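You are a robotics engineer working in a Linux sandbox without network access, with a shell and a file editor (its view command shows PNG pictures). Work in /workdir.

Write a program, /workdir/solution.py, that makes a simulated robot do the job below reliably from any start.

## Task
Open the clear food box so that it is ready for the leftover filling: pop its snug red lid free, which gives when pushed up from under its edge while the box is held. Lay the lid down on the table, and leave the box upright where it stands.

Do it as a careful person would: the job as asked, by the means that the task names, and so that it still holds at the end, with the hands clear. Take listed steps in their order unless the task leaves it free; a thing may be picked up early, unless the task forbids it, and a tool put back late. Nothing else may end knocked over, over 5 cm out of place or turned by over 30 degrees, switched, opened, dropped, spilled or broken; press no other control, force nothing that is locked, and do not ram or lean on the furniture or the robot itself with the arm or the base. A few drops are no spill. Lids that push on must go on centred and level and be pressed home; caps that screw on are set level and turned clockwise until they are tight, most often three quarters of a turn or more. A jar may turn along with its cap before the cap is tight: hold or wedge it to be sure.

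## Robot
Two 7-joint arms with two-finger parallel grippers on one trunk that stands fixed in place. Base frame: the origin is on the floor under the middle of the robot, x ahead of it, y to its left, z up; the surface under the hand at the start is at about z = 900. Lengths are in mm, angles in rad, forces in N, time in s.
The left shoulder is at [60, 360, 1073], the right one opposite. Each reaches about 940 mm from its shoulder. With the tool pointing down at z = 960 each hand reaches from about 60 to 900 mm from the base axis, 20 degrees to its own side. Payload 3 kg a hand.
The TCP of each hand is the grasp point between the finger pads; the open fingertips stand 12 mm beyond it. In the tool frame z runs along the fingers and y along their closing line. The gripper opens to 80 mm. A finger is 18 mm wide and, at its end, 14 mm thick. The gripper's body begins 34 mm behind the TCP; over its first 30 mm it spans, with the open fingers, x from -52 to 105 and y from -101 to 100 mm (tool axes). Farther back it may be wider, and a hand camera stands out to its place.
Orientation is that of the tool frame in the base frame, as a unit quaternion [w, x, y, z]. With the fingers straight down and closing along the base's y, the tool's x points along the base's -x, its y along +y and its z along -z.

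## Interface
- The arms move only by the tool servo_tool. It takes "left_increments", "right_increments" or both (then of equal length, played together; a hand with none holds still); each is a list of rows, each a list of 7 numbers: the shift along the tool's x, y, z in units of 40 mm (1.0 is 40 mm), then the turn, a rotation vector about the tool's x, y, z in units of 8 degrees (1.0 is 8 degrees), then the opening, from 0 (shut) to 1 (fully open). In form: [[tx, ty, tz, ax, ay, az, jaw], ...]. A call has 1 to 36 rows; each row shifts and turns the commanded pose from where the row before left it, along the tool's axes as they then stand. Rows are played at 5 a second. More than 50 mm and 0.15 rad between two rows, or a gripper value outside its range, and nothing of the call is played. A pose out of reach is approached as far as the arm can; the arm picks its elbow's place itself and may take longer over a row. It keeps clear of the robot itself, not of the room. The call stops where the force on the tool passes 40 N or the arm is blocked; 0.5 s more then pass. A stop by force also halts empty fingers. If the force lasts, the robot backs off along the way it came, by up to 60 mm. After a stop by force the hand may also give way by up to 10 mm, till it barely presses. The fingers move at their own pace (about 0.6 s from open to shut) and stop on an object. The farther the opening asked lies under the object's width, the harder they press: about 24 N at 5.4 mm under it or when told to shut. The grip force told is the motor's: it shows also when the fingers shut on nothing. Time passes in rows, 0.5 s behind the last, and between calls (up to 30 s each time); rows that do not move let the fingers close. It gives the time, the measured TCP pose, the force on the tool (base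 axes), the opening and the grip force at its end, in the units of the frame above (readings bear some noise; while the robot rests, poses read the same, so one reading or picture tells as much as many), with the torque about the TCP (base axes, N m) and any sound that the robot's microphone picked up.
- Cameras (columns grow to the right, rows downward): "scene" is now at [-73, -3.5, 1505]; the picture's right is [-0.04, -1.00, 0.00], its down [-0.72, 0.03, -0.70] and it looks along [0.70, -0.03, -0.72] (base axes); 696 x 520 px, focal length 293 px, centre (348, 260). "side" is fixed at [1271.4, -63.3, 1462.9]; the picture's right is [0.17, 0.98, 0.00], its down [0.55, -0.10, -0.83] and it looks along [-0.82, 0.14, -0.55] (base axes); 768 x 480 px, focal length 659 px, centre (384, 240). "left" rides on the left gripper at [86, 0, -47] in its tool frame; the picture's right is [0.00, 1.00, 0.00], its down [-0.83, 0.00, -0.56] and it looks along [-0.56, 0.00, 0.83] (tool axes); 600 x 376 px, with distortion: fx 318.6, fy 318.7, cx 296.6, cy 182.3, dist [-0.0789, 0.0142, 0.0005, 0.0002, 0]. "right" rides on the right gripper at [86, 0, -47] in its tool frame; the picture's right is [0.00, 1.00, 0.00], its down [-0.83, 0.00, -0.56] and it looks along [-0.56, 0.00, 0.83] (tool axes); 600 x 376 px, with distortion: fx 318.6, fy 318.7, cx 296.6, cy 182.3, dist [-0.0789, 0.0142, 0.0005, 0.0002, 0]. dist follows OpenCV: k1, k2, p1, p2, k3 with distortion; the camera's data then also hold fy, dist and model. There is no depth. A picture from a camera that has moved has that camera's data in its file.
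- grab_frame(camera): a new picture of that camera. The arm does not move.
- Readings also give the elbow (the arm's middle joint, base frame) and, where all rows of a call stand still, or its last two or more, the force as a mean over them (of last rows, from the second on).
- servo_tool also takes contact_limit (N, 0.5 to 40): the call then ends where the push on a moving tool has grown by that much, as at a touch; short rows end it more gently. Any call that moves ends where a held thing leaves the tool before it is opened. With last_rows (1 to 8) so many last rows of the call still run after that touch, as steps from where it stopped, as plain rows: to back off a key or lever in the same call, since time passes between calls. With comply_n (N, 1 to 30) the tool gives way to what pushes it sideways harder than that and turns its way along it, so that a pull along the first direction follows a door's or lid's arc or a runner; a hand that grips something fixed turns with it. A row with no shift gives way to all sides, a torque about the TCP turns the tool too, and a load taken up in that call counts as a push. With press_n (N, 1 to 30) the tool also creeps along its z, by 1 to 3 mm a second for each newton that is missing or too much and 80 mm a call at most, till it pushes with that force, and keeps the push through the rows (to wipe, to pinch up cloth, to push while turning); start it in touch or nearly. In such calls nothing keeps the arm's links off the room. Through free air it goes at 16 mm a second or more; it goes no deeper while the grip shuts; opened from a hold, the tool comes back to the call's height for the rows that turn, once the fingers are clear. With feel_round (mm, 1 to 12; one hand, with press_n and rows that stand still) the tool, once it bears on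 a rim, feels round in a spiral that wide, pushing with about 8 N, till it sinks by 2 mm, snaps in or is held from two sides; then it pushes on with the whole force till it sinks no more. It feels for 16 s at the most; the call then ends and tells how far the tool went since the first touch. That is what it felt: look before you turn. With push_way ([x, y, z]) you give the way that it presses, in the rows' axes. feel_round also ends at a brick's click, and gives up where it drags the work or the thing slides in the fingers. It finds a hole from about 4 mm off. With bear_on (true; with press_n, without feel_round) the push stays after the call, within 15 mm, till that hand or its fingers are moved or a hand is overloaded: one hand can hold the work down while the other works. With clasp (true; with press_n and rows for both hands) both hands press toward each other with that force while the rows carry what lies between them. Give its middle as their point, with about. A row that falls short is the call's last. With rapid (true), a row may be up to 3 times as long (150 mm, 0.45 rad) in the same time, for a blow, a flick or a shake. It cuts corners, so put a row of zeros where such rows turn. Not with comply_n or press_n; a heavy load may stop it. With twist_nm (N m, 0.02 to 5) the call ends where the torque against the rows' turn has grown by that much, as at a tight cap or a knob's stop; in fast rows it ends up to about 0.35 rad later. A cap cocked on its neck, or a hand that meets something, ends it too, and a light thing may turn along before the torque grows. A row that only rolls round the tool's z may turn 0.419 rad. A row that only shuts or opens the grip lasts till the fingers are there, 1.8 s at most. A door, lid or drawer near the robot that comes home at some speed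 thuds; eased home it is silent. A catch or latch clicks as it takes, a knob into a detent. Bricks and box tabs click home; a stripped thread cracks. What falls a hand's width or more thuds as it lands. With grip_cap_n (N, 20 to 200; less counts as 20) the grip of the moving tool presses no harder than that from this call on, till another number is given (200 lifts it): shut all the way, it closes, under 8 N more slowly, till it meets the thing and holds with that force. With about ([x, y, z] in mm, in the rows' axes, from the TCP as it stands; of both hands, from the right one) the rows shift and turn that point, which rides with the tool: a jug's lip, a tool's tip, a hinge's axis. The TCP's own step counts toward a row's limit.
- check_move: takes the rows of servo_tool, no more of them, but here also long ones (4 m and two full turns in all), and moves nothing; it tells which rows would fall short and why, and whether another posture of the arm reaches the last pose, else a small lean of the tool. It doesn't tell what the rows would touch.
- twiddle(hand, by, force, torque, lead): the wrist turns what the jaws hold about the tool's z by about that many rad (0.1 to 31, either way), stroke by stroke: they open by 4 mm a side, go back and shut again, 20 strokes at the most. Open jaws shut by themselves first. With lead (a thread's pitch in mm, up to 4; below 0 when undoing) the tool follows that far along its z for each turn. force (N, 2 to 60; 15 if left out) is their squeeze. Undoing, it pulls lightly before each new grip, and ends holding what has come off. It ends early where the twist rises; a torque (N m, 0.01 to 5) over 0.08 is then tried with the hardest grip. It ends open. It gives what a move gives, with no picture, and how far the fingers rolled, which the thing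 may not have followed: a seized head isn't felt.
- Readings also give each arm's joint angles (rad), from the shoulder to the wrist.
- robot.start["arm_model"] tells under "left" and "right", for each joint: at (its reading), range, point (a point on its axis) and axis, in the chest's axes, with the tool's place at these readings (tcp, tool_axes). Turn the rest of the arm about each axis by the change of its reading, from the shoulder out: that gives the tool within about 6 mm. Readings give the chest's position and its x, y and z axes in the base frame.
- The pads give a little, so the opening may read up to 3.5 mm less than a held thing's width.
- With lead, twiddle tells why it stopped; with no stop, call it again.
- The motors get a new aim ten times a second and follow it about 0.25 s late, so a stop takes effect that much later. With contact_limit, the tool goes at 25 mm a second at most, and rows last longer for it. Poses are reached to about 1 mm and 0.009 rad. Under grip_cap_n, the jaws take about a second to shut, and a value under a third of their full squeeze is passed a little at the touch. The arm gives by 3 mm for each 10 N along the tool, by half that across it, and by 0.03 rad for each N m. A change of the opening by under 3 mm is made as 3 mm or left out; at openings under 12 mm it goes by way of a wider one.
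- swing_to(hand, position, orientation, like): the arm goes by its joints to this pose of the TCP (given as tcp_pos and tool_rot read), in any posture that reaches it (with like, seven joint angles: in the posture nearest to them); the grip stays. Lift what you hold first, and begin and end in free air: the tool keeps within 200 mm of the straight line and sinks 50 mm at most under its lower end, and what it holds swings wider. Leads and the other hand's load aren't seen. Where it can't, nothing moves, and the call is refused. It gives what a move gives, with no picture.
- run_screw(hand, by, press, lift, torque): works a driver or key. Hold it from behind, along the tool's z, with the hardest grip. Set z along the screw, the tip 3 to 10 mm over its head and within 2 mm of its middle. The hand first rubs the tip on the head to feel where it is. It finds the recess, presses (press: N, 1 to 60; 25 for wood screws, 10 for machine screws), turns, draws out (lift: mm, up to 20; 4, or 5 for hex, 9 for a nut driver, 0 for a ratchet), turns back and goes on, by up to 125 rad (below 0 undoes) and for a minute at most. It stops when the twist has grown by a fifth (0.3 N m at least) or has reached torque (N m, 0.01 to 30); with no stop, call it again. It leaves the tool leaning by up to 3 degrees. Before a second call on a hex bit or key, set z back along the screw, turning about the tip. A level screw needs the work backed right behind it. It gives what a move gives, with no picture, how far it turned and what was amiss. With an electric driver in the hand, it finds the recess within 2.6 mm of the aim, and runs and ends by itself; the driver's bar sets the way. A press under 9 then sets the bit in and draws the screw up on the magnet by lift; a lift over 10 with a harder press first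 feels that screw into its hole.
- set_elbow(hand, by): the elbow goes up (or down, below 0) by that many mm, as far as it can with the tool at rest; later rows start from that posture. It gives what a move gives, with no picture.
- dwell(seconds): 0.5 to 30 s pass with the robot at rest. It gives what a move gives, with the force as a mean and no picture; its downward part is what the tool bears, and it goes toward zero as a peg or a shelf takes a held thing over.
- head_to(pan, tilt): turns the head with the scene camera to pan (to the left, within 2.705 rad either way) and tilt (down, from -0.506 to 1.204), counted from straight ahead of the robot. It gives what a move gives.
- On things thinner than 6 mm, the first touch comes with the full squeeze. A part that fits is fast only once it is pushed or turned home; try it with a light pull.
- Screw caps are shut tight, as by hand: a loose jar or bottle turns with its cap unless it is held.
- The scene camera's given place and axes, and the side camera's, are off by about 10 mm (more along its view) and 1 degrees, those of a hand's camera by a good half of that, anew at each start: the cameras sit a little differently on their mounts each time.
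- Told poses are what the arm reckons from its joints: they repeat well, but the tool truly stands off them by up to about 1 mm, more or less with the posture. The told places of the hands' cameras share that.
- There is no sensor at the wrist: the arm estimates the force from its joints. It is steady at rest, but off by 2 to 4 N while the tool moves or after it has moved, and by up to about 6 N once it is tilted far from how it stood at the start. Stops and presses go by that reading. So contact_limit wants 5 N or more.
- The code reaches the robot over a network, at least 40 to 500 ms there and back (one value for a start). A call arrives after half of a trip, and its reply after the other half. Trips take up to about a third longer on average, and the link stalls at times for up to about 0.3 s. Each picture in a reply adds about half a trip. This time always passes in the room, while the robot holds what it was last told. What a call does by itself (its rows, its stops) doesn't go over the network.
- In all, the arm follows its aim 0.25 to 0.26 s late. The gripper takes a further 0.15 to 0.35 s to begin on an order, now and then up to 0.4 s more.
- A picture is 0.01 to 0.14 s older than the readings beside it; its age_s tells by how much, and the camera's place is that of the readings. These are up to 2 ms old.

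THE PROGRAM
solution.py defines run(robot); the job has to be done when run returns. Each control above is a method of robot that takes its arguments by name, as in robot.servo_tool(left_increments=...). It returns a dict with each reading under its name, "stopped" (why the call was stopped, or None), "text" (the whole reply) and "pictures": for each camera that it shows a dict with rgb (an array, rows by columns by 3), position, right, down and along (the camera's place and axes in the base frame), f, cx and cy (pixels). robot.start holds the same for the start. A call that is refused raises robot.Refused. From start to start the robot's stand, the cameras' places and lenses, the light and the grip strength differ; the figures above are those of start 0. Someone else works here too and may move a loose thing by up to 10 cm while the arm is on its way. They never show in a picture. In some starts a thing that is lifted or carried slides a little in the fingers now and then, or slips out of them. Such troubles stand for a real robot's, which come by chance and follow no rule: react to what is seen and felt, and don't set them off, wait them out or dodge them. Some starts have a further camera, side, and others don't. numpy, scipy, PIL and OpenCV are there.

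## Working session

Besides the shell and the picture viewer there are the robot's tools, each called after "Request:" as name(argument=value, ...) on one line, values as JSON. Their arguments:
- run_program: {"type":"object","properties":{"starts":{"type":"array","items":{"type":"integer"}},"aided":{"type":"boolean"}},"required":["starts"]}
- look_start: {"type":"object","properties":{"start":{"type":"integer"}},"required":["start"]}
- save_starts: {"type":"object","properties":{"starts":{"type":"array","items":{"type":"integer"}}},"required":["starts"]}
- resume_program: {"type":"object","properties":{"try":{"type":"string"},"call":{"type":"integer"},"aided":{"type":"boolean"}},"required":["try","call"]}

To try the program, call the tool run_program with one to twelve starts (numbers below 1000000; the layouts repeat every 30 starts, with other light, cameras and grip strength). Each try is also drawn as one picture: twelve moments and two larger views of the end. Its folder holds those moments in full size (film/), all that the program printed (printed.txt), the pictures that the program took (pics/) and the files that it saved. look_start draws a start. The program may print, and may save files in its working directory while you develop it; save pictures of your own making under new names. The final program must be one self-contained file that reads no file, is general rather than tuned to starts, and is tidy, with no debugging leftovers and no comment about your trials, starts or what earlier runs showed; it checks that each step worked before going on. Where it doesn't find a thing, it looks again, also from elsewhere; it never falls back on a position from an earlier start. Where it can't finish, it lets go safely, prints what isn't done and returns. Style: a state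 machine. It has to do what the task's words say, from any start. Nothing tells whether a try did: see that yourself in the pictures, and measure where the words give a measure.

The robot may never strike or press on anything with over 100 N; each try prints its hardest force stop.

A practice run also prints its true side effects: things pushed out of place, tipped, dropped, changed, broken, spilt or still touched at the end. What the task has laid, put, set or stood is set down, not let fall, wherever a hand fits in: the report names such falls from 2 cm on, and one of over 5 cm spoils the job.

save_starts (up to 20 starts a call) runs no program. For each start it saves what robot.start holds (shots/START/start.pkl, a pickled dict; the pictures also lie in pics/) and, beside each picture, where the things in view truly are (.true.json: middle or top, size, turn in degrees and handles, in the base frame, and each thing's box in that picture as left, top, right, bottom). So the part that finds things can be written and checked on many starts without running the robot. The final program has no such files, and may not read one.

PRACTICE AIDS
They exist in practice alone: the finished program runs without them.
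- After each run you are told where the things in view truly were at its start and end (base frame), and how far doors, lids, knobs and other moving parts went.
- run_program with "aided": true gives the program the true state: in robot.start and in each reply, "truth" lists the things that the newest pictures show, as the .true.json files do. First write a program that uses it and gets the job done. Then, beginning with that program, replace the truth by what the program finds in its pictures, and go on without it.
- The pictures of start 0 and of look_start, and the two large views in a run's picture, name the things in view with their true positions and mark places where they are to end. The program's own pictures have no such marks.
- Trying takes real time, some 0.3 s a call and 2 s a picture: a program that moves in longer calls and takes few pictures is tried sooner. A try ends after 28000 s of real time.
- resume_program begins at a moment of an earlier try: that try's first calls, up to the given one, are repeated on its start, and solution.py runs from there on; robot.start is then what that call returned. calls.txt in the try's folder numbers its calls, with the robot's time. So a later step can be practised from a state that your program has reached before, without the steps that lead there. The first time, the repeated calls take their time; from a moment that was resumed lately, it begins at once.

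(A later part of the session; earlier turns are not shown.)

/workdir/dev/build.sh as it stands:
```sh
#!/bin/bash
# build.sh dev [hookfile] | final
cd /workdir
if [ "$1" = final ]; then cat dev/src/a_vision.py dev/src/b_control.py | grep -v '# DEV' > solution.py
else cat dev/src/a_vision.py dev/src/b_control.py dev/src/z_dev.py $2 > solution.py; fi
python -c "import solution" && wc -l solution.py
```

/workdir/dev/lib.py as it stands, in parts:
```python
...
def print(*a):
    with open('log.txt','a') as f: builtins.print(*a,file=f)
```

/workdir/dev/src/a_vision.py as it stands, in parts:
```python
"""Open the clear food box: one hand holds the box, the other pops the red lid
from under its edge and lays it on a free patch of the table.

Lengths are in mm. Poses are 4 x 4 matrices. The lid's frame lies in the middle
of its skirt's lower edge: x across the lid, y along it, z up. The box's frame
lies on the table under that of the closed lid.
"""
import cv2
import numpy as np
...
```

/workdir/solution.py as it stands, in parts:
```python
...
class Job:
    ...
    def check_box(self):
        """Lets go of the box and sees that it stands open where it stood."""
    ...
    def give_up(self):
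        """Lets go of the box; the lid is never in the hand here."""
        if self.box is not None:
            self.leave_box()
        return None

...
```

```bash
cd /workdir && sed -n 330,660p solution.py
```

```text
def robust_step(misses, guess, spread, tolerance):
    """Gauss-Newton steps that discount misses over the tolerance; the unknowns' prior is 0 +- spread."""
    for _ in range(2):
        now = misses(guess)
        slopes = np.stack([(misses(guess + 1e-3 * step) - now) * 1e3 for step in np.diag(spread)], 1)
        weighted = slopes.T / (1 + (now / tolerance) ** 2) / max(1.0, tolerance) ** 2
        guess = guess - spread * np.linalg.solve(weighted @ slopes + np.eye(len(guess)),
                                                 weighted @ now + guess / spread)
    return guess


class Eye:
    """A hand's camera. It finds its own place on the hand from the fingers, then measures the lid."""

    MOUNT_SPREAD = np.array([7, 7, 9, 0.01, 0.01, 0.01])
    LEVEL = np.array([50, 50, 50, 0.001, 0.001, 0.5])
    LOOSE = np.array([50, 50, 50, 0.3, 0.3, 0.5])
    SHIFTS = np.stack(np.meshgrid(np.arange(-18, 18.1, 0.9), np.arange(-20, 20.1, 0.9),
                                  np.arange(-27, 27.1, 1.5)), -1).reshape(-1, 3)

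    def __init__(self, view):
        self.told = inverse(view.tool) @ told_camera(view.picture)
        self.told[:3, :3] = Rotation.from_matrix(self.told[:3, :3]).as_matrix()
        self.votes = np.zeros(len(self.SHIFTS))
        self.finger_views, self.fingers = [], []
        self.error = np.zeros(6)
        self.lid_views, self.lid = [], None
        self.calibrate(view)

    @property
    def mount(self):
        return self.told @ nudge(self.error)

    def camera(self, view):
        return view.tool @ self.mount

    def calibrate(self, view):
        """Adds a picture of the fingers and finds the mount that suits all such pictures."""
        self.finger_views.append(view)
        points, _, normals = finger_outline(view.picture, view.opening, self.told)
        points = carry(inverse(self.told), points)
        shade = cv2.GaussianBlur(np.log(view.grey + 10), (0, 0), 1.2)
        votes = []
        for shifts in np.array_split(self.SHIFTS, 6):
            pixels = project(view.picture, points - shifts[:, None])
            steps = sample(shade, pixels + 3 * normals) - sample(shade, pixels - 3 * normals)
            votes.append((np.clip(steps, -0.5, 0.7) * inside(view.picture, pixels)).sum(1))
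        self.votes += np.concatenate(votes)
        self.error = np.r_[self.SHIFTS[self.votes.argmax()], 0, 0, 0]
        for reach, tolerance in ((5, 2), (3, 1), (2, 0.6)):
            self.fingers = [v.finger_edges(self.mount, reach) for v in self.finger_views]
            self.error = robust_step(self.finger_misses, self.error, self.MOUNT_SPREAD, tolerance)

    def finger_misses(self, error):
        tool_in_camera = inverse(self.told @ nudge(error))
        return np.concatenate([edges.misses(tool_in_camera) for edges in self.fingers])

    def is_calibrated(self):
        """Whether both edges of both pads have been seen where the mount puts them."""
        points = np.vstack([edges.points for edges in self.fingers])
        points = points[np.abs(self.finger_misses(self.error)) < 1]
        kinds = 2 * (points[:, 1] > 0) + (points[:, 2] == PAD_TIP)
        return np.bincount(kinds, minlength=4).min() >= 5

    def match(self, view, guess, spread, mask=None):
        """Fits the lid, first to the mask if any. Returns its pose and the share of its edge that agrees."""
        stages = [(8, 3, None), (5, 1.5, None), (3, 0.8, None)]
        if mask is not None:
            stages = [(50, 15, mask), (30, 8, mask), (15, 4, mask), (8, 2, mask)] + stages
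        start, change = inverse(self.camera(view)) @ guess, np.zeros(6)
        for reach, tolerance, source in stages:
            edges = view.lid_edges(start @ nudge(change), reach, source)
            if len(edges.points) < 12:
                return guess, 0.0
            change = robust_step(lambda x: edges.misses(start @ nudge(x)), change, spread, tolerance)
        agreeing = (np.abs(edges.misses(start @ nudge(change))) < 1.5).sum()
        return guess @ nudge(change), agreeing / max(edges.sought, 30)

    def seeds(self, view, guesses, heights, loose):
        """Poses to begin a fit from, each with a mask to draw it near, the likeliest first."""
        for guess in guesses:
            yield guess, None
        for outline in red_patches(view.picture)[:2]:
            if cv2.contourArea(outline) < 1200:
                return
            mask = cv2.fillConvexPoly(np.zeros(view.grey.shape, np.float32), outline, 1.0)
            mask = cv2.GaussianBlur(mask, (0, 0), 1.0)
            lying = [lying_lid(view.picture, self.camera(view), outline, z)[0] for z in heights]
            leaning = [lid @ frame(rotation=spin(axis, angle)) for lid in lying if loose
                       for axis, angle in (('y', -35), ('y', 35), ('x', -20), ('x', 20))]
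            for guess in list(guesses) + lying + leaning:
                yield guess, mask

    def find(self, view, guesses, heights=(), loose=False, least_share=0.4):
        """The lid's pose from guesses, or from red patches taken to lie at these heights; or None."""
        best, best_share = None, least_share
        for guess, mask in self.seeds(view, guesses, heights, loose):
            lid, share = self.match(view, guess, self.LOOSE if loose else self.LEVEL, mask)
            if share > best_share:
                best, best_share = lid, share
            if best_share > 0.8:
                break
        return best

    def refine(self, view, lid, loose=False):
        """Fits mount and lid together, with the earlier pictures if the lid has not moved since."""
        if self.lid is None or not np.less(gap(self.lid, lid), (6, 3)).all():
            self.lid_views = []
        views = self.lid_views = [view] + self.lid_views[:3]
        if not loose:
            lid = frame(lid[:3, 3], spin('z', heading_of(lid)))
        spread = np.r_[self.MOUNT_SPREAD, self.LOOSE if loose else self.LEVEL,
                       np.full(3 * (len(views) - 1), 0.4)]

        def lids_in_camera(x):
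            slack = np.r_[0, 0, 0, x[12:]].reshape(-1, 3)
            return [inverse(frame(s) @ v.tool @ self.told @ nudge(x[:6])) @ lid @ nudge(x[6:12])
                    for v, s in zip(views, slack)]

        def misses(x):
            return np.concatenate([self.finger_misses(x[:6])]
                                  + [e.misses(pose) * e.trust for e, pose in zip(edges, lids_in_camera(x))])

        unknown = np.r_[self.error, np.zeros(len(spread) - 6)]
        for reach, tolerance in ((6, 2), (4, 1), (3, 0.6), (3, 0.6)):
            edges = [v.lid_edges(pose, reach) for v, pose in zip(views, lids_in_camera(unknown))]
            unknown = robust_step(misses, unknown, spread, tolerance)
        self.error, self.lid = unknown[:6], lid @ nudge(unknown[6:12])
        return self.lid


def rough_lid(picture):
    """The red patch near the robot that is most like the closed lid in size, as a rough pose; or None."""
    best, best_misfit = None, 0.9
    for outline in red_patches(picture):
        lid, misfit = lying_lid(picture, told_camera(picture), outline, ROUGH_TABLE_Z + LID_SEAT)
        if misfit < best_misfit and 400 < lid[0, 3] < 1050 and abs(lid[1, 3]) < 600:
            best, best_misfit = lid, misfit
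    return best


def clutter(picture, camera, cells):
    """For a grid of points on the table: 0 where it shows bare, up to 2 at edges, things and out of view."""
    points = carry(inverse(camera), cells)
    pixels = project(picture, points)
    shown = inside(picture, pixels) & (points[..., 2] > 0.6 * np.linalg.norm(points, axis=2))
    logs = np.log(sample(cv2.GaussianBlur(picture['rgb'].astype(np.float32), (0, 0), 1.5), pixels) + 8)
    shade = logs.mean(2)
    step = np.abs(cv2.GaussianBlur(shade, (0, 0), 0.6) - cv2.GaussianBlur(shade, (0, 0), 2.0))
    tint = np.dstack([logs[..., 0] - logs[..., 2], logs[..., 1] - logs[..., [0, 2]].mean(2)])
    odd = np.linalg.norm((tint - np.median(tint[shown], 0)) / [0.3, 0.09], axis=2)
    return np.where(shown, np.clip(np.maximum(step / 0.02, odd) - 1, 0, 2), 2).astype(np.float32)


def free_spot(picture, camera, box, side):
    """The nearest bare patch for the lid, away from the holding hand, and its share of clutter."""
    cell = 4
    x, y = np.meshgrid(np.arange(-280, 200, cell), side * np.arange(-100, 440, cell), indexing='ij')
    costs = clutter(picture, camera, carry(box, np.dstack([x, y, 0 * x])))
    footprint = (2 * (LID_HALF + [18, 10]) / cell).astype(int) | 1
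    costs = cv2.blur(costs, (int(footprint[1]), int(footprint[0])))
    beside = (x <= -116) | (side * y >= 200)
    allowed = beside & (x >= -160) & (x <= 40) & (side * y >= 40) & (side * y <= 300)
    best = np.where(allowed, costs + np.hypot(x, y) / 3000, np.inf).argmin()
    return box @ frame([x.flat[best], y.flat[best], 0]), costs.flat[best]


def upright_box(picture, camera, box):
    """The pose near the given one at which the rim of an upright open box shows; or None."""
    grey = cv2.GaussianBlur(np.log(picture['rgb'].astype(np.float32) + 10), (0, 0), 0.8)
    corners = ring(BOX_HALF, BOX_CORNER, 0.0, BOX_TOP)
    ways = np.roll(corners, -1, 0) - corners
    points = np.vstack([a + np.outer(np.arange(0, 1, 5 / np.linalg.norm(way)), way)
                        for a, way in zip(corners, ways)])
    outward = np.roll(points, -1, 0) - np.roll(points, 1, 0)
    outward = np.cross(outward / np.linalg.norm(outward, axis=1)[:, None], [0, 0, 1])
    shifts = np.array([[x, y, 0] for x in np.arange(-45, 46, 1.5) for y in np.arange(-45, 46, 1.5)])
    poses, scores = [], []
    for angle in range(-24, 25, 3):
        pose = box @ frame(rotation=spin('z', angle))
        without, within = (sample(grey, project(picture, carry(inverse(camera) @ pose,
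                                                               points + k * outward + shifts[:, None])))
                           for k in (1.0, -1.0))
        score = np.minimum(np.linalg.norm(within - without, axis=2), 0.08).mean(1)
        poses.append(pose @ frame(shifts[score.argmax()]))
        scores.append((score.max(), np.median(score)))
    best, usual = max(scores)
    return poses[scores.index((best, usual))] if best > max(0.055, 1.6 * usual) else None


# ------------------------------------------------------------------ the robot

class Link:
    """Calls the robot and keeps its newest readings and the sounds it has heard."""

    def __init__(self, robot):
        self.robot, self.readings, self.sounds = robot, robot.start, ''

    def call(self, control, **arguments):
        """True if the call ran to its end."""
        try:
            self.readings = getattr(self.robot, control)(**arguments)
        except self.robot.Refused:
            return False
        self.sounds += ' ' + str(self.readings.get('heard', ''))
        return not self.readings['stopped']

    def picture(self, camera):
        return self.robot.grab_frame(camera=camera)['pictures'][camera]


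class Hand:
    """One arm with its gripper and its camera."""

    def __init__(self, link, name):
        self.link, self.name = link, name
        self.side = 1 if name == 'left' else -1
        self.asked = min(self.opening, FULL_OPENING)
        self.eye = None

    def reading(self, key):
        return self.link.readings[f'{self.name}_{key}']

    @property
    def pose(self):
        w, x, y, z = self.reading('tool_rot')
        return frame(self.reading('tcp_pos'), Rotation.from_quat([x, y, z, w]).as_matrix())

    @property
    def opening(self):
        return self.reading('opening')

    @property
    def upward_force(self):
        return self.reading('wrist_force')[2]

    @property
    def holds(self):
        return self.asked == 0 and self.opening > 2

    def play(self, rows, **options):
        for first in range(0, len(rows), 36):
            part = [[float(v) for v in (*row, self.asked / FULL_OPENING)] for row in rows[first:first + 36]]
            if not self.link.call('servo_tool', **{f'{self.name}_increments': part}, **options):
                return False
        return True

    def move(self, *goals, step=30, **options):
        """Goes straight through these poses, so many mm a row. True if it reached the last."""
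        rows, now = [], self.pose
        for goal in goals:
            shift = goal[:3, 3] - now[:3, 3]
            twist = Rotation.from_matrix(now[:3, :3].T @ goal[:3, :3]).as_rotvec()
            count = int(max(np.linalg.norm(shift) / step, np.linalg.norm(twist) / min(0.12, step / 80))) + 1
            for k in range(count):
                axes = now[:3, :3] @ turn(twist * k / count)
                rows.append([*(shift @ axes / count / 40), *(twist / count / np.radians(8))])
            now = goal
        return self.play(rows, **options) and np.less(gap(self.pose, now), (8, 4)).all()

    def place(self, goal, step):
        """Like move, but takes out what is left of the error."""
        for _ in range(3):
            if not self.move(goal, step=step):
                return False
            if gap(self.pose, goal)[0] < 0.7:
                break
        return True

    def swing(self, goal, posture):
        """Goes by the joints; the posture is given for the left arm and mirrored for the right."""
        x, y, z, w = Rotation.from_matrix(goal[:3, :3]).as_quat().tolist()
        like = [angle * (1 if joint % 2 else self.side) for joint, angle in enumerate(posture)]
        return self.link.call('swing_to', hand=self.name, position=goal[:3, 3].tolist(),
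                              orientation=[w, x, y, z], like=like)

    def grip(self, opening):
        self.asked = opening
        self.play([[0] * 6] * 3)

    def look(self):
        """A picture at rest. An empty hand also uses it to place its camera."""
        self.link.call('dwell', seconds=0.5)
        view = View(self.link.picture(self.name), self.pose, self.opening)
        if self.eye is None:
            self.eye = Eye(view)
        elif not self.holds:
            self.eye.calibrate(view)
        return view

    def measure_lid(self, guess, loose=False):
        """The lid's pose from a new picture, or None."""
        view = self.look()
        lid = self.eye.find(view, [guess], [guess[2, 3]], loose)
        return None if lid is None else self.eye.refine(view, facing_away(lid), loose)


def facing_away(lid):
    """The same lid, with its x pointing away from the robot."""
    return lid if lid[0, 0] >= 0 else lid @ frame(rotation=spin('z', 180))


def raised(pose, height):
    return frame([0, 0, height]) @ pose


def backed(pose, distance):
    return pose @ frame([0, 0, -distance])


def lowest(pose, points):
    return carry(pose, points)[:, 2].min()


# ------------------------------------------------------------------ the job

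class Job:
    """The state machine. Each state is a method that returns the next state, or None at the end.

    side is +1 when the right hand holds the box by its right end and the left
    hand takes the lid, and -1 when the hands have changed roles.
    """

    TRIES = 5

    def __init__(self, robot):
        self.link = Link(robot)
        self.left, self.right = Hand(self.link, 'left'), Hand(self.link, 'right')
        self.side = 1
        self.box = self.lid = self.spot = self.lid_in_hand = None
        self.depth = PINCH_DEPTH
```

```bash
cd /workdir && sed -n 660,990p solution.py
```

```text
        self.depth = PINCH_DEPTH
        self.visits = {}
        self.popped = self.laid = self.upright = False

    def run(self):
        state = self.find_box
        while state is not None:
            self.visits[state] = self.visits.get(state, 0) + 1
            worn_out = self.visits[state] > self.TRIES and not self.opener.holds
            state = self.give_up() if worn_out else state()
        missing = [what for done, what in (
            (self.popped, 'the lid is not popped free'),
            (self.laid, 'the lid is not seen lying on the table'),
            (self.upright, 'the box is not seen open and upright in its place')) if not done]
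        print('Not done: ' + '; '.join(missing) + '.' if missing else
              'Done: the box stands open in its place and its lid lies on the table.')

    @property
    def holder(self):
        return self.right if self.side > 0 else self.left

    @property
    def opener(self):
        return self.left if self.side > 0 else self.right

    @property
    def table_z(self):
        return self.box[2, 3]

    def set_closed_lid(self, lid):
        self.lid = facing_away(lid)
        self.box = frame(self.lid[:3, 3] - [0, 0, LID_SEAT], spin('z', heading_of(self.lid)))

    # Poses of the hands.

    def hold_pose(self, distance, height, side=None):
        """At the box's end, with the fingers along its long walls and under the lid."""
        side = side or self.side
        return self.box @ frame([0, -side * distance, height], aim(90 * side, HOLD_PITCH, 180))

    def survey_pose(self, shift=(0, 0, 0)):
        """High in front of the box, where the opener's camera sees it and the table beside it."""
        offset = np.add(SURVEY, shift) * [1, self.side, 1]
        return frame(self.box[:3, 3] + offset, self.box[:3, :3] @ aim(0, 60, 90 * self.side))

    def pinch_pose(self):
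        """Slanting, with one fingertip just under the lid's near edge and the other over its rim."""
        axes = aim(0, PINCH_PITCH, 90 * self.side)
        edge = np.array([-49.0, 5.0 * self.side, -0.3])
        up = axes[:, 1] * np.sign(axes[2, 1])
        return self.lid @ frame(edge + PINCH_WIDTH / 2 * up + (self.depth - FINGERTIP) * axes[:, 2], axes)

    def rim_pose(self, rim):
        """Square onto a loose lid's top, with the fingers either side of its near (-1) or far (+1) rim."""
        point = [rim * (LID_HALF[0] - LID_RIM / 2), 0, LID_TOP - RIM_DEPTH + FINGERTIP]
        return self.lid @ frame(point, aim(0, 90, 90 * self.side))

    def lay_pose(self):
        """With the held lid touching the spot, as flat as the table and the box let the hand go."""
        options = []
        for slope in range(-40, 41):
            lid = self.spot @ frame(rotation=spin('y', slope))
            tool = raised(lid, self.table_z - lowest(lid, LID_POINTS)) @ inverse(self.lid_in_hand)
            options.append((self.crowding(tool), abs(slope), tool))
        return min(options, key=lambda option: option[:2])[2]

    def crowding(self, tool):
        """By how much the opener would come too near the table or the box at this pose."""
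        points = carry(inverse(self.box) @ tool, HAND_POINTS)
        over_box = (np.abs(points[:, :2]) < BOX_HALF + HAND_CLEARANCE).all(1)
        return max(0.0, (BOX_TOP * over_box + HAND_CLEARANCE - points[:, 2]).max())

    # States.

    def find_box(self):
        """Looks for the closed box with all cameras, then again from other places."""
        for lookout, pan in LOOKOUTS[min(1, self.visits[self.find_box] - 1):]:
            if lookout is not None:
                for hand in (self.left, self.right):
                    self.withdraw(hand, lookout)
                self.link.call('head_to', pan=pan, tilt=0.7)
            lids = []
            for hand in (self.left, self.right):
                view = hand.look()
                lids.append(hand.eye.find(view, [], [ROUGH_TABLE_Z + LID_SEAT], least_share=0.65))
            lids = [lid for lid in lids if lid is not None] or [rough_lid(self.link.picture('scene'))]
            if lids[0] is not None:
                self.set_closed_lid(lids[-1])
                return self.hold_box
        return self.give_up

    def hold_box(self):
        """Closes in on the box's end, looking at each stage, and grips it."""
        self.side = min((1, -1), key=self.stretch)
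        hand = self.holder
        hand.grip(FULL_OPENING)
        if not hand.swing(self.hold_pose(*HOLD_STAGES[0]), HOLD_POSTURE):
            return self.find_box
        for stage in HOLD_STAGES:
            if not hand.move(self.hold_pose(*stage)):
                return self.back_off
            before, lid = self.lid, hand.measure_lid(self.lid)
            if lid is None:
                return self.find_box
            self.set_closed_lid(lid)
            if not np.less(gap(before, lid), (25, 8)).all():
                return self.back_off
        if not (hand.eye.is_calibrated() and hand.place(self.hold_pose(*HOLD_STAGES[-1]), 4)
                and hand.move(self.hold_pose(90, HOLD[1]), step=8)
                and hand.move(self.hold_pose(*HOLD), step=4)):
            return self.back_off
        hand.grip(0)
        return self.survey if self.box_is_held() else self.back_off

    def back_off(self):
        """Leaves the box in order to come at it afresh."""
        self.leave_box()
        if self.holder is not (self.right if min((1, -1), key=self.stretch) > 0 else self.left):
            return self.find_box
        return self.hold_box

    def survey(self):
        """The opener confirms the box's place and picks a spot for the lid."""
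        hand, spots = self.opener, []
        for shift in SURVEY_SHIFTS:
            if not hand.swing(self.survey_pose(shift), PINCH_POSTURE):
                continue
            lid = hand.measure_lid(self.lid)
            if lid is None:
                continue
            if not np.less(gap(self.lid, lid), (15, 6)).all():
                self.leave_box()
                return self.find_box
            view = hand.eye.lid_views[0]
            spots.append(free_spot(view.picture, hand.eye.camera(view), self.box, self.side))
            if spots[-1][1] < BARE:
                break
        self.spot, cluttered = min(spots, key=lambda spot: spot[1], default=(None, np.inf))
        return self.pinch_lid if cluttered < NEARLY_BARE else self.give_up

    def pinch_lid(self):
        """Brings one finger under the lid's edge, looking at each stage, and shuts the hand."""
        hand = self.opener
        hand.asked = PINCH_OPENING
        loose = tilt_of(self.lid) > 0.5
        for distance, aside in PINCH_STAGES:
            if not hand.move(backed(self.pinch_pose(), distance) @ frame([aside, 0, 0])):
                return self.locate_lid
            lid = hand.measure_lid(self.lid, loose)
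            if lid is None:
                return self.locate_lid
            self.lid = lid
        if hand.eye.is_calibrated() and hand.place(self.pinch_pose(), 5):
            hand.grip(0)
            if PINCH_RANGE[0] < hand.opening < PINCH_RANGE[1]:
                return self.pop_lid
            self.depth += 1.2 if hand.opening <= PINCH_RANGE[0] else -1.2
        self.leave_lid()
        return self.locate_lid

    def pop_lid(self):
        """Pushes the lid's edge up till the lid comes free and clears the box's rim."""
        hand, start = self.opener, self.opener.pose
        self.lid_in_hand = inverse(start) @ self.lid
        self.link.sounds = ''
        at_rest = self.tension()
        for height, step in POP_STAGES:
            rose = hand.move(raised(start, height), step=step, contact_limit=25)
            self.popped |= 'pop' in self.link.sounds
            if not hand.holds:
                self.leave_lid()
                return self.locate_lid
            if not (rose and self.box_is_held() and self.tension() - at_rest < 6):
                break
        else:
            self.popped |= self.check_grip() and tilt_of(hand.pose @ self.lid_in_hand) < 8
            if self.popped:
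                return self.carry_lid
        hand.move(start, step=3, contact_limit=15)
        self.leave_lid()
        self.depth -= 1.0
        return self.locate_lid

    def carry_lid(self):
        """Takes the lid clear of the box and down to just over the spot."""
        hand = self.opener
        lid = hand.pose @ self.lid_in_hand
        over = frame([*(self.spot - lid)[:2, 3], 0]) @ hand.pose
        hand.move(over, raised(self.lay_pose(), 12), step=12)
        if hand.holds:
            return self.lay_lid
        self.leave_lid()
        return self.locate_lid

    def lay_lid(self):
        """Sets the lid on the table and lets go."""
        hand = self.opener
        self.check_grip()
        hand.move(self.lay_pose(), step=3, contact_limit=7)
        height = lowest(hand.pose @ self.lid_in_hand, LID_POINTS) - self.table_z
        if hand.holds and height > 4:
            hand.move(raised(hand.pose, -height), step=3, contact_limit=7)
        self.lid = raised(self.spot, 4)
        self.leave_lid()
        return self.locate_lid

    def locate_lid(self):
        """Sees where the lid is now, from several places if need be, and goes on from there."""
        hand = self.opener
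        for shift in SURVEY_SHIFTS:
            hand.move(self.survey_pose(np.add(shift, (0, -60, -30))))
            view = hand.look()
            lid = hand.eye.find(view, [self.lid], self.table_z + np.array([4, LID_SEAT, 30]), loose=True)
            if lid is not None:
                break
        else:
            return self.give_up
        self.lid = hand.eye.refine(view, facing_away(lid), loose=True)
        ahead, _, height = (inverse(self.box) @ self.lid)[:3, 3]
        level = tilt_of(self.lid) < 9
        self.laid = level and height < 14
        if self.laid:
            self.popped = True
            if self.lay_lid in self.visits or self.fetch_lid in self.visits:
                return self.check_box
        elif level and height > LID_SEAT - 8 and ahead < 8 and self.box_is_held():
            return self.pinch_lid
        return self.fetch_lid if self.popped else self.back_off

    def fetch_lid(self):
        """Takes a lid that has slipped by its rim, after looking from two more places, and lifts it."""
        hand = self.opener
        self.leave_box()
        rims = [rim for rim in (-1, 1) if self.crowding(self.rim_pose(rim)) < HAND_CLEARANCE]
        if not rims:
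            return self.check_box
        rim = rims[(self.visits[self.fetch_lid] - 1) % len(rims)]
        hand.asked = RIM_OPENING
        for offset in RIM_STAGES:
            hand.move(self.rim_pose(rim) @ frame(offset))
            lid = hand.measure_lid(self.lid, loose=True)
            if lid is None:
                return self.locate_lid
            self.lid = lid
        if not hand.place(backed(self.rim_pose(rim), 12), 10):
            return self.locate_lid
        hand.move(self.rim_pose(rim), step=3, contact_limit=6)
        hand.grip(0)
        if RIM_RANGE[0] < hand.opening < RIM_RANGE[1]:
            self.lid_in_hand = inverse(hand.pose) @ self.lid
            in_front = all((inverse(self.box) @ pose)[0, 3] < -50 for pose in (self.lid, self.spot))
            clear = self.table_z + (0 if in_front else BOX_TOP) - lowest(self.lid, LID_POINTS)
            hand.move(raised(hand.pose, max(0, clear) + 15), step=6, contact_limit=15)
            if hand.holds:
                self.check_grip()
                return self.carry_lid
        self.leave_lid()
        return self.locate_lid

    def check_box(self):
        """Lets go of the box and sees that it stands open where it stood."""
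        self.leave_box()
        hand = self.holder
        for stage in (HOLD_STAGES[0], (150, 150), (210, 230)):
            hand.move(self.hold_pose(*stage))
            view = hand.look()
            self.upright = upright_box(view.picture, hand.eye.camera(view), self.box) is not None
            if self.upright:
                break
        return None

    def give_up(self):
        """Lets go of the box; the lid is never in the hand here."""
        if self.box is not None:
            self.leave_box()
        return None

    # Steps that the states share.

    def stretch(self, side):
        """How far the holder's wrist would be from its shoulder; the right hand is favoured."""
        wrist = backed(self.hold_pose(*HOLD, side), 210)[:3, 3]
        return np.linalg.norm(wrist - SHOULDER * [1, -side, 1]) - 15 * side

    def box_is_held(self):
        return self.holder.holds and BOX_GRIP[0] < self.holder.opening < BOX_GRIP[1]

    def tension(self):
        """The upright pull between the two hands."""
        self.link.call('dwell', seconds=0.5)
        return (self.holder.upward_force - self.opener.upward_force) / 2

    def check_grip(self):
        """Sees how the lid sits in the opener's fingers now. True if it was seen."""
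        hand = self.opener
        view = hand.look()
        expected = view.tool @ self.lid_in_hand
        lid = hand.eye.find(view, [expected], loose=True)
        seen = lid is not None and gap(expected, lid)[0] < 40
        if seen:
            self.lid_in_hand = inverse(view.tool) @ lid
        return seen

    def leave_lid(self):
        """Opens the opener, draws its lower finger out from under the lid, and rises."""
        hand = self.opener
        hand.grip(hand.opening + RELEASE_GAP)
        way = hand.pose[:3, 2] * [-1, -1, 0]
        out = frame(16 * way + [0, 0, 3]) @ hand.pose
        hand.move(out, step=4)
        hand.move(frame(40 * way + [0, 0, 90]) @ out)

    def leave_box(self):
        """Opens the holder, draws it back along the box, and rises."""
        hand = self.holder
        hand.grip(FULL_OPENING)
        if hand.pose[2, 3] < self.table_z + 100:
            way = hand.pose[:3, 2] * [-1, -1, 0]
            out = frame(60 * way) @ hand.pose
            hand.move(out, step=8)
            hand.move(raised(out, 130))

    def withdraw(self, hand, lookout):
        """Lifts a hand and takes it to a place from which it looks down on the table."""
        hand.move(raised(hand.pose, max(0, ROUGH_TABLE_Z + 200 - hand.pose[2, 3])))
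        hand.swing(frame(np.multiply(lookout, [1, hand.side, 1]), aim(0, 90, 0)), LOOKOUT_POSTURE)


def run(robot):
    Job(robot).run()
```

```bash
cd /workdir && python - <<'E'
import ast,re
src=open('solution.py').read()
t=ast.parse(src)
names=set()
for n in ast.walk(t):
    if isinstance(n,(ast.FunctionDef,ast.ClassDef)): names.add(n.name)
    if isinstance(n,ast.Assign):
        for x in n.targets:
            for y in ast.walk(x):
                if isinstance(y,ast.Name): names.add(y.id)
                if isinstance(y,ast.Attribute): names.add(y.attr)
for n in sorted(names):
    c=len(re.findall(r'\b'+n+r'\b',src))
    if c<2: print('unused',n,c)
print(max(len(l) for l in src.splitlines()))
print([l for l in src.splitlines() if re.search(r'open\(|DEV|debug|trial|start \d|imwrite|pickle',l)])
E
python -m pyflakes solution.py 2>&1 | head
```

```text
109
[]
python3.13: No module named pyflakes
```

```bash
cd /workdir && python - <<'E'
p='dev/src/a_vision.py'
s=open(p).read()
old='''from under its edge and lays it on a free patch of the table.

'''
new='''from under its edge and lays it on a free patch of the table.

The state machine (Job) goes find_box, hold_box, survey, pinch_lid, pop_lid,
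carry_lid, lay_lid, locate_lid, check_box. A step that fails leads to back_off,
locate_lid or fetch_lid, and in the end to give_up.

'''
assert old in s
open(p,'w').write(s.replace(old,new))
E
dev/build.sh final && head -14 solution.py
```

```text
993 solution.py
"""Open the clear food box: one hand holds the box, the other pops the red lid
from under its edge and lays it on a free patch of the table.

The state machine (Job) goes find_box, hold_box, survey, pinch_lid, pop_lid,
carry_lid, lay_lid, locate_lid, check_box. A step that fails leads to back_off,
locate_lid or fetch_lid, and in the end to give_up.

Lengths are in mm. Poses are 4 x 4 matrices. The lid's frame lies in the middle
of its skirt's lower edge: x across the lid, y along it, z up. The box's frame
lies on the table under that of the closed lid.
"""
import cv2
import numpy as np
from scipy.spatial.transform import Rotation
```

Request:
run_program(starts=[400,401,402,403,404,405,406,407,408,409,410,411])

```text
start 400: the program ran to its end; ended at 84 s after 61 calls; force stops 0; side effects: none; picture: runs/024_start400/film.png
truly, at the start (base frame, mm): food box middle [830.0, 0.0, 930.0], turned -90.0 degrees; lid middle [830.0, 0.0, 959.0], turned -90.0 degrees
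truly, at the end (base frame, mm): food box middle [830.0, 0.0, 930.0], turned -90.0 degrees; lid middle [714.0, 40.0, 913.0], turned -91.0 degrees; right table drawer middle [879.0, -300.0, 778.0], slid to 0.0 (shut 0.0, open 360.0); stained baking tray middle [1139.0, -360.0, 912.0], turned -89.0 degrees; glass mixing bowl middle [1152.0, 2.0, 951.0], turned -90.0 degrees; pumpkin filling middle [1148.0, 1.0, 932.0]; left table drawer middle [879.0, 300.0, 778.0], slid to 0.0 (shut 0.0, open 360.0); burnt pumpkin scrap middle [1232.0, -226.0, 904.0], turned -90.0 degrees
truly, parts that move: right table drawer slides from 0 (shut) to 360 (open) mm: 0 at the start, 0 to 0 on the way, 0 at the end; left table drawer slides from 0 (shut) to 360 (open) mm: 0 at the start, 0 to 0 on the way, 0 at the end
Done: the box stands open in its place and its lid lies on the table.

start 401: the program ran to its end; ended at 81 s after 56 calls; force stops 0; side effects: none; picture: runs/024_start401/film.png
truly, at the start (base frame, mm): food box middle [780.0, 0.0, 930.0], turned -90.0 degrees; lid middle [780.0, 0.0, 959.0], turned -90.0 degrees
truly, at the end (base frame, mm): food box middle [780.0, 0.0, 930.0], turned -90.0 degrees; lid middle [665.0, 72.0, 913.0], turned -90.0 degrees; right table drawer middle [829.0, -300.0, 778.0], slid to 0.0 (shut 0.0, open 360.0); stained baking tray middle [1089.0, -360.0, 912.0], turned -89.0 degrees; glass mixing bowl middle [1102.0, 2.0, 951.0], turned -90.0 degrees; pumpkin filling middle [1098.0, 1.0, 932.0]; left table drawer middle [829.0, 300.0, 778.0], slid to 0.0 (shut 0.0, open 360.0); burnt pumpkin scrap middle [1182.0, -226.0, 904.0], turned -90.0 degrees
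truly, parts that move: right table drawer slides from 0 (shut) to 360 (open) mm: 0 at the start, 0 to 0 on the way, 0 at the end; left table drawer slides from 0 (shut) to 360 (open) mm: 0 at the start, 0 to 0 on the way, 0 at the end
Done: the box stands open in its place and its lid lies on the table.

start 402: the program ran to its end; ended at 72 s after 56 calls; force stops 0; side effects: none; picture: runs/024_start402/film.png
truly, at the start (base frame, mm): food box middle [780.0, 50.0, 930.0], turned -90.0 degrees; lid middle [780.0, 50.0, 959.0], turned -90.0 degrees
truly, at the end (base frame, mm): food box middle [780.0, 50.0, 930.0], turned -90.0 degrees; lid middle [665.0, 214.0, 913.0], turned -90.0 degrees; right table drawer middle [829.0, -250.0, 778.0], slid to 0.0 (shut 0.0, open 360.0); left table drawer middle [829.0, 350.0, 778.0], slid to 0.0 (shut 0.0, open 360.0); stained baking tray middle [1089.0, -310.0, 912.0], turned -89.0 degrees; glass mixing bowl middle [1103.0, 52.0, 951.0], turned -90.0 degrees; pumpkin filling middle [1098.0, 51.0, 932.0]; burnt pumpkin scrap middle [1182.0, -176.0, 904.0], turned -90.0 degrees
truly, parts that move: right table drawer slides from 0 (shut) to 360 (open) mm: 0 at the start, 0 to 0 on the way, 0 at the end; left table drawer slides from 0 (shut) to 360 (open) mm: 0 at the start, 0 to 0 on the way, 0 at the end
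Done: the box stands open in its place and its lid lies on the table.

start 403: the program ran to its end; ended at 69 s after 58 calls; force stops 0; side effects: none; picture: runs/024_start403/film.png
truly, at the start (base frame, mm): food box middle [830.0, 0.0, 930.0], turned -90.0 degrees; lid middle [830.0, 0.0, 959.0], turned -90.0 degrees
truly, at the end (base frame, mm): food box middle [830.0, 0.0, 930.0], turned -90.0 degrees; lid middle [714.0, 40.0, 913.0], turned -90.0 degrees; right table drawer middle [879.0, -300.0, 778.0], slid to 0.0 (shut 0.0, open 360.0); stained baking tray middle [1139.0, -360.0, 912.0], turned -89.0 degrees; glass mixing bowl middle [1152.0, 2.0, 951.0], turned -90.0 degrees; pumpkin filling middle [1148.0, 1.0, 932.0]; left table drawer middle [879.0, 300.0, 778.0], slid to 0.0 (shut 0.0, open 360.0); burnt pumpkin scrap middle [1232.0, -226.0, 904.0], turned -90.0 degrees
truly, parts that move: right table drawer slides from 0 (shut) to 360 (open) mm: 0 at the start, 0 to 0 on the way, 0 at the end; left table drawer slides from 0 (shut) to 360 (open) mm: 0 at the start, 0 to 0 on the way, 0 at the end
Done: the box stands open in its place and its lid lies on the table.

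start 404: the program ran to its end; ended at 67 s after 56 calls; force stops 0; side effects: none; picture: runs/024_start404/film.png
truly, at the start (base frame, mm): food box middle [780.0, 0.0, 930.0], turned -90.0 degrees; lid middle [780.0, 0.0, 959.0], turned -90.0 degrees; right table drawer middle [829.0, -300.0, 778.0], slid to 0.0 (shut 0.0, open 360.0)
truly, at the end (base frame, mm): food box middle [780.0, 1.0, 930.0], turned -90.0 degrees; lid middle [664.0, 74.0, 913.0], turned -90.0 degrees; right table drawer middle [829.0, -300.0, 778.0], slid to 0.0 (shut 0.0, open 360.0); stained baking tray middle [1089.0, -360.0, 912.0], turned -89.0 degrees; glass mixing bowl middle [1102.0, 2.0, 951.0], turned -90.0 degrees; pumpkin filling middle [1098.0, 1.0, 932.0]; left table drawer middle [829.0, 300.0, 778.0], slid to 0.0 (shut 0.0, open 360.0); burnt pumpkin scrap middle [1182.0, -226.0, 904.0], turned -90.0 degrees
truly, parts that move: right table drawer slides from 0 (shut) to 360 (open) mm: 0 at the start, 0 to 0 on the way, 0 at the end; left table drawer slides from 0 (shut) to 360 (open) mm: 0 at the start, 0 to 0 on the way, 0 at the end
Done: the box stands open in its place and its lid lies on the table.

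start 405: the program ran to its end; ended at 83 s after 58 calls; force stops 0; side effects: none; picture: runs/024_start405/film.png
truly, at the start (base frame, mm): food box middle [780.0, 50.0, 930.0], turned -90.0 degrees; lid middle [780.0, 50.0, 959.0], turned -90.0 degrees
truly, at the end (base frame, mm): food box middle [780.0, 50.0, 930.0], turned -90.0 degrees; lid middle [665.0, 206.0, 913.0], turned -90.0 degrees; right table drawer middle [829.0, -250.0, 778.0], slid to 0.0 (shut 0.0, open 360.0); left table drawer middle [829.0, 350.0, 778.0], slid to 0.0 (shut 0.0, open 360.0); stained baking tray middle [1089.0, -310.0, 912.0], turned -89.0 degrees; glass mixing bowl middle [1103.0, 52.0, 951.0], turned -90.0 degrees; pumpkin filling middle [1098.0, 51.0, 932.0]; burnt pumpkin scrap middle [1182.0, -176.0, 904.0], turned -90.0 degrees
truly, parts that move: right table drawer slides from 0 (shut) to 360 (open) mm: 0 at the start, 0 to 0 on the way, 0 at the end; left table drawer slides from 0 (shut) to 360 (open) mm: 0 at the start, 0 to 0 on the way, 0 at the end
Done: the box stands open in its place and its lid lies on the table.

start 406: the program ran to its end; ended at 88 s after 72 calls; force stops 0; side effects: none; picture: runs/024_start406/film.png
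truly, at the start (base frame, mm): food box middle [830.0, 0.0, 930.0], turned -90.0 degrees; lid middle [830.0, 0.0, 959.0], turned -90.0 degrees
truly, at the end (base frame, mm): food box middle [829.0, 0.0, 930.0], turned -90.0 degrees; lid middle [705.0, 43.0, 913.0], turned -87.0 degrees; right table drawer middle [879.0, -300.0, 778.0], slid to 0.0 (shut 0.0, open 360.0); stained baking tray middle [1139.0, -360.0, 912.0], turned -89.0 degrees; glass mixing bowl middle [1152.0, 2.0, 951.0], turned -90.0 degrees; pumpkin filling middle [1148.0, 1.0, 932.0]; left table drawer middle [879.0, 300.0, 778.0], slid to 0.0 (shut 0.0, open 360.0); burnt pumpkin scrap middle [1232.0, -226.0, 904.0], turned -90.0 degrees
truly, parts that move: right table drawer slides from 0 (shut) to 360 (open) mm: 0 at the start, 0 to 0 on the way, 0 at the end; left table drawer slides from 0 (shut) to 360 (open) mm: 0 at the start, 0 to 0 on the way, 0 at the end
Done: the box stands open in its place and its lid lies on the table.

start 407: the program ran to its end; ended at 73 s after 60 calls; force stops 0; side effects: none; picture: runs/024_start407/film.png
truly, at the start (base frame, mm): food box middle [780.0, 0.0, 930.0], turned -90.0 degrees; lid middle [780.0, 0.0, 959.0], turned -90.0 degrees
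truly, at the end (base frame, mm): food box middle [780.0, 0.0, 930.0], turned -90.0 degrees; lid middle [666.0, 38.0, 913.0], turned -90.0 degrees; right table drawer middle [829.0, -300.0, 778.0], slid to 0.0 (shut 0.0, open 360.0); stained baking tray middle [1089.0, -360.0, 912.0], turned -89.0 degrees; glass mixing bowl middle [1102.0, 2.0, 951.0], turned -90.0 degrees; pumpkin filling middle [1098.0, 1.0, 932.0]; left table drawer middle [829.0, 300.0, 778.0], slid to 0.0 (shut 0.0, open 360.0); burnt pumpkin scrap middle [1182.0, -226.0, 904.0], turned -90.0 degrees
truly, parts that move: right table drawer slides from 0 (shut) to 360 (open) mm: 0 at the start, 0 to 0 on the way, 0 at the end; left table drawer slides from 0 (shut) to 360 (open) mm: 0 at the start, 0 to 0 on the way, 0 at the end
Done: the box stands open in its place and its lid lies on the table.

start 408: the program ran to its end; ended at 70 s after 58 calls; force stops 0; side effects: none; picture: runs/024_start408/film.png
truly, at the start (base frame, mm): food box middle [780.0, 50.0, 930.0], turned -90.0 degrees; lid middle [780.0, 50.0, 959.0], turned -90.0 degrees
truly, at the end (base frame, mm): food box middle [781.0, 50.0, 930.0], turned -90.0 degrees; lid middle [663.0, 94.0, 913.0], turned -90.0 degrees; right table drawer middle [829.0, -250.0, 778.0], slid to 0.0 (shut 0.0, open 360.0); stained baking tray middle [1089.0, -310.0, 912.0], turned -89.0 degrees; glass mixing bowl middle [1103.0, 52.0, 951.0], turned -90.0 degrees; pumpkin filling middle [1098.0, 51.0, 932.0]; left table drawer middle [829.0, 350.0, 778.0], slid to 0.0 (shut 0.0, open 360.0); burnt pumpkin scrap middle [1182.0, -176.0, 904.0], turned -90.0 degrees
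truly, parts that move: right table drawer slides from 0 (shut) to 360 (open) mm: 0 at the start, 0 to 0 on the way, 0 at the end; left table drawer slides from 0 (shut) to 360 (open) mm: 0 at the start, 0 to 0 on the way, 0 at the end
Done: the box stands open in its place and its lid lies on the table.

start 409: the program ran to its end; ended at 71 s after 58 calls; force stops 0; side effects: none; picture: runs/024_start409/film.png
truly, at the start (base frame, mm): food box middle [830.0, 0.0, 930.0], turned -90.0 degrees
truly, at the end (base frame, mm): food box middle [830.0, 0.0, 930.0], turned -90.0 degrees; lid middle [714.0, 89.0, 913.0], turned -90.0 degrees; right table drawer middle [879.0, -300.0, 778.0], slid to 0.0 (shut 0.0, open 360.0); stained baking tray middle [1139.0, -360.0, 912.0], turned -89.0 degrees; glass mixing bowl middle [1152.0, 2.0, 951.0], turned -90.0 degrees; pumpkin filling middle [1148.0, 1.0, 932.0]; left table drawer middle [879.0, 300.0, 778.0], slid to 0.0 (shut 0.0, open 360.0); burnt pumpkin scrap middle [1232.0, -226.0, 904.0], turned -90.0 degrees
truly, parts that move: right table drawer slides from 0 (shut) to 360 (open) mm: 0 at the start, 0 to 0 on the way, 0 at the end; left table drawer slides from 0 (shut) to 360 (open) mm: 0 at the start, 0 to 0 on the way, 0 at the end
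Done: the box stands open in its place and its lid lies on the table.

start 410: the program ran to its end; ended at 73 s after 59 calls; force stops 0; side effects: none; picture: runs/024_start410/film.png
truly, at the start (base frame, mm): food box middle [780.0, 0.0, 930.0], turned -90.0 degrees; lid middle [780.0, 0.0, 959.0], turned -90.0 degrees
truly, at the end (base frame, mm): food box middle [780.0, 1.0, 930.0], turned -90.0 degrees; lid middle [664.0, 40.0, 913.0], turned -91.0 degrees; right table drawer middle [829.0, -300.0, 778.0], slid to 0.0 (shut 0.0, open 360.0); stained baking tray middle [1089.0, -360.0, 912.0], turned -89.0 degrees; glass mixing bowl middle [1102.0, 2.0, 951.0], turned -90.0 degrees; pumpkin filling middle [1098.0, 1.0, 932.0]; left table drawer middle [829.0, 300.0, 778.0], slid to 0.0 (shut 0.0, open 360.0); burnt pumpkin scrap middle [1182.0, -226.0, 904.0], turned -90.0 degrees
truly, parts that move: right table drawer slides from 0 (shut) to 360 (open) mm: 0 at the start, 0 to 0 on the way, 0 at the end; left table drawer slides from 0 (shut) to 360 (open) mm: 0 at the start, 0 to 0 on the way, 0 at the end
Done: the box stands open in its place and its lid lies on the table.

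start 411: the program ran to its end; ended at 76 s after 56 calls; force stops 0; side effects: none; picture: runs/024_start411/film.png
truly, at the start (base frame, mm): food box middle [830.0, 0.0, 930.0], turned -90.0 degrees; lid middle [830.0, 0.0, 959.0], turned -90.0 degrees
truly, at the end (base frame, mm): food box middle [830.0, 1.0, 930.0], turned -90.0 degrees; lid middle [715.0, 39.0, 913.0], turned -90.0 degrees; right table drawer middle [879.0, -300.0, 778.0], slid to 0.0 (shut 0.0, open 360.0); stained baking tray middle [1139.0, -360.0, 912.0], turned -89.0 degrees; glass mixing bowl middle [1152.0, 2.0, 951.0], turned -90.0 degrees; pumpkin filling middle [1148.0, 1.0, 932.0]; left table drawer middle [879.0, 300.0, 778.0], slid to 0.0 (shut 0.0, open 360.0); burnt pumpkin scrap middle [1232.0, -226.0, 904.0], turned -90.0 degrees
truly, parts that move: right table drawer slides from 0 (shut) to 360 (open) mm: 0 at the start, 0 to 0 on the way, 0 at the end; left table drawer slides from 0 (shut) to 360 (open) mm: 0 at the start, 0 to 0 on the way, 0 at the end
Done: the box stands open in its place and its lid lies on the table.
```

```bash
cd /workdir && ls runs/024_start406 runs/024_start406/pics && cut -c1-260 runs/024_start406/calls.txt
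```

```text
runs/024_start406:
calls.txt
film
film.png
pics
printed.txt
solution.py

runs/024_start406/pics:
000_left.json
000_left.png
000_right.json
000_right.png
000_scene.json
000_scene.png
000_side.json
000_side.png
002_left.json
002_left.png
004_right.json
004_right.png
010_right.json
010_right.png
014_right.json
014_right.png
017_right.json
017_right.png
028_left.json
028_left.png
032_left.json
032_left.png
035_left.json
035_left.png
039_left.json
039_left.png
050_left.json
050_left.png
059_left.json
059_left.png
066_left.json
066_left.png
070_left.json
070_left.png
082_left.json
082_left.png
087_right.json
087_right.png
1 1.1 s dwell
2 1.1 s grab_frame
3 2.9 s dwell
4 2.9 s grab_frame
5 4.6 s servo_tool
6 7.0 s swing_to
7 7.8 s servo_tool
8 8.9 s dwell
9 9.0 s grab_frame
10 11.0 s servo_tool
11 12.1 s dwell
12 12.1 s grab_frame
13 13.7 s servo_tool
14 14.8 s dwell
15 14.9 s grab_frame
16 16.2 s servo_tool
17 17.0 s servo_tool
18 17.8 s servo_tool
19 18.9 s servo_tool
20 20.9 s servo_tool
21 22.8 s servo_tool
22 25.6 s swing_to
23 26.6 s dwell
24 26.7 s grab_frame
25 29.4 s servo_tool
26 30.5 s dwell
27 30.6 s grab_frame
28 32.2 s servo_tool
29 33.3 s dwell
30 33.3 s grab_frame
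31 34.7 s servo_tool
32 35.8 s dwell
33 35.9 s grab_frame
34 38.0 s servo_tool
35 39.8 s servo_tool
36 40.9 s dwell
37 43.1 s servo_tool
38 44.3 s dwell
39 45.9 s servo_tool
40 47.0 s dwell
41 48.1 s dwell
42 48.2 s grab_frame
43 52.1 s servo_tool
44 53.5 s servo_tool
45 54.7 s servo_tool
46 56.1 s servo_tool
47 57.7 s servo_tool
48 58.7 s dwell
49 58.8 s grab_frame
50 60.4 s servo_tool
51 62.4 s servo_tool
52 64.0 s servo_tool
53 66.0 s servo_tool
54 67.0 s dwell
55 67.1 s grab_frame
56 69.0 s servo_tool
57 70.1 s dwell
58 70.2 s grab_frame
59 72.1 s servo_tool
60 74.0 s servo_tool
61 75.5 s servo_tool
62 77.3 s servo_tool
63 78.9 s servo_tool
64 79.7 s servo_tool
65 80.9 s servo_tool
66 82.5 s servo_tool
67 83.6 s dwell
68 83.6 s grab_frame
69 85.2 s servo_tool
70 86.4 s servo_tool
71 87.5 s dwell
72 87.5 s grab_frame
```

View /workdir/runs/024_start406/film.png

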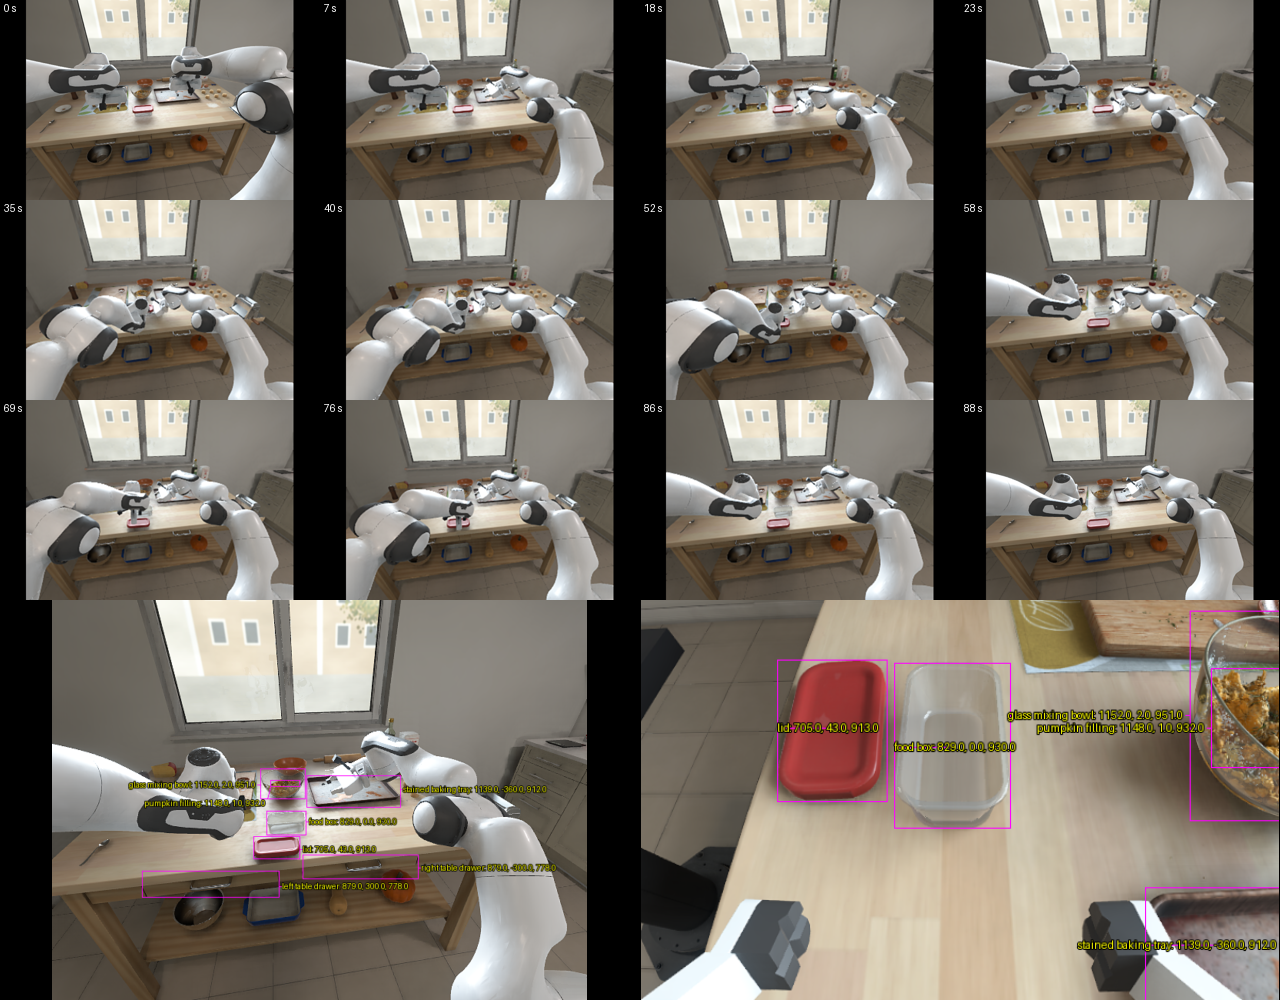

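```bash
cd /workdir && python - <<'E'
from PIL import Image
d='runs/024_start406/pics/'
n=['050_left','059_left','066_left','070_left','082_left','087_right']
W=Image.new('RGB',(1800,752))
for i,k in enumerate(n): W.paste(Image.open(d+k+'.png'),((i%3)*600,(i//3)*376))
W.save('/tmp/m406.png')
E
ls runs/024_start406/film
```

```text
00_0s.png
01_7s.png
02_18s.png
03_23s.png
04_35s.png
05_40s.png
06_52s.png
07_58s.png
08_69s.png
09_76s.png
10_86s.png
11_88s.png
```

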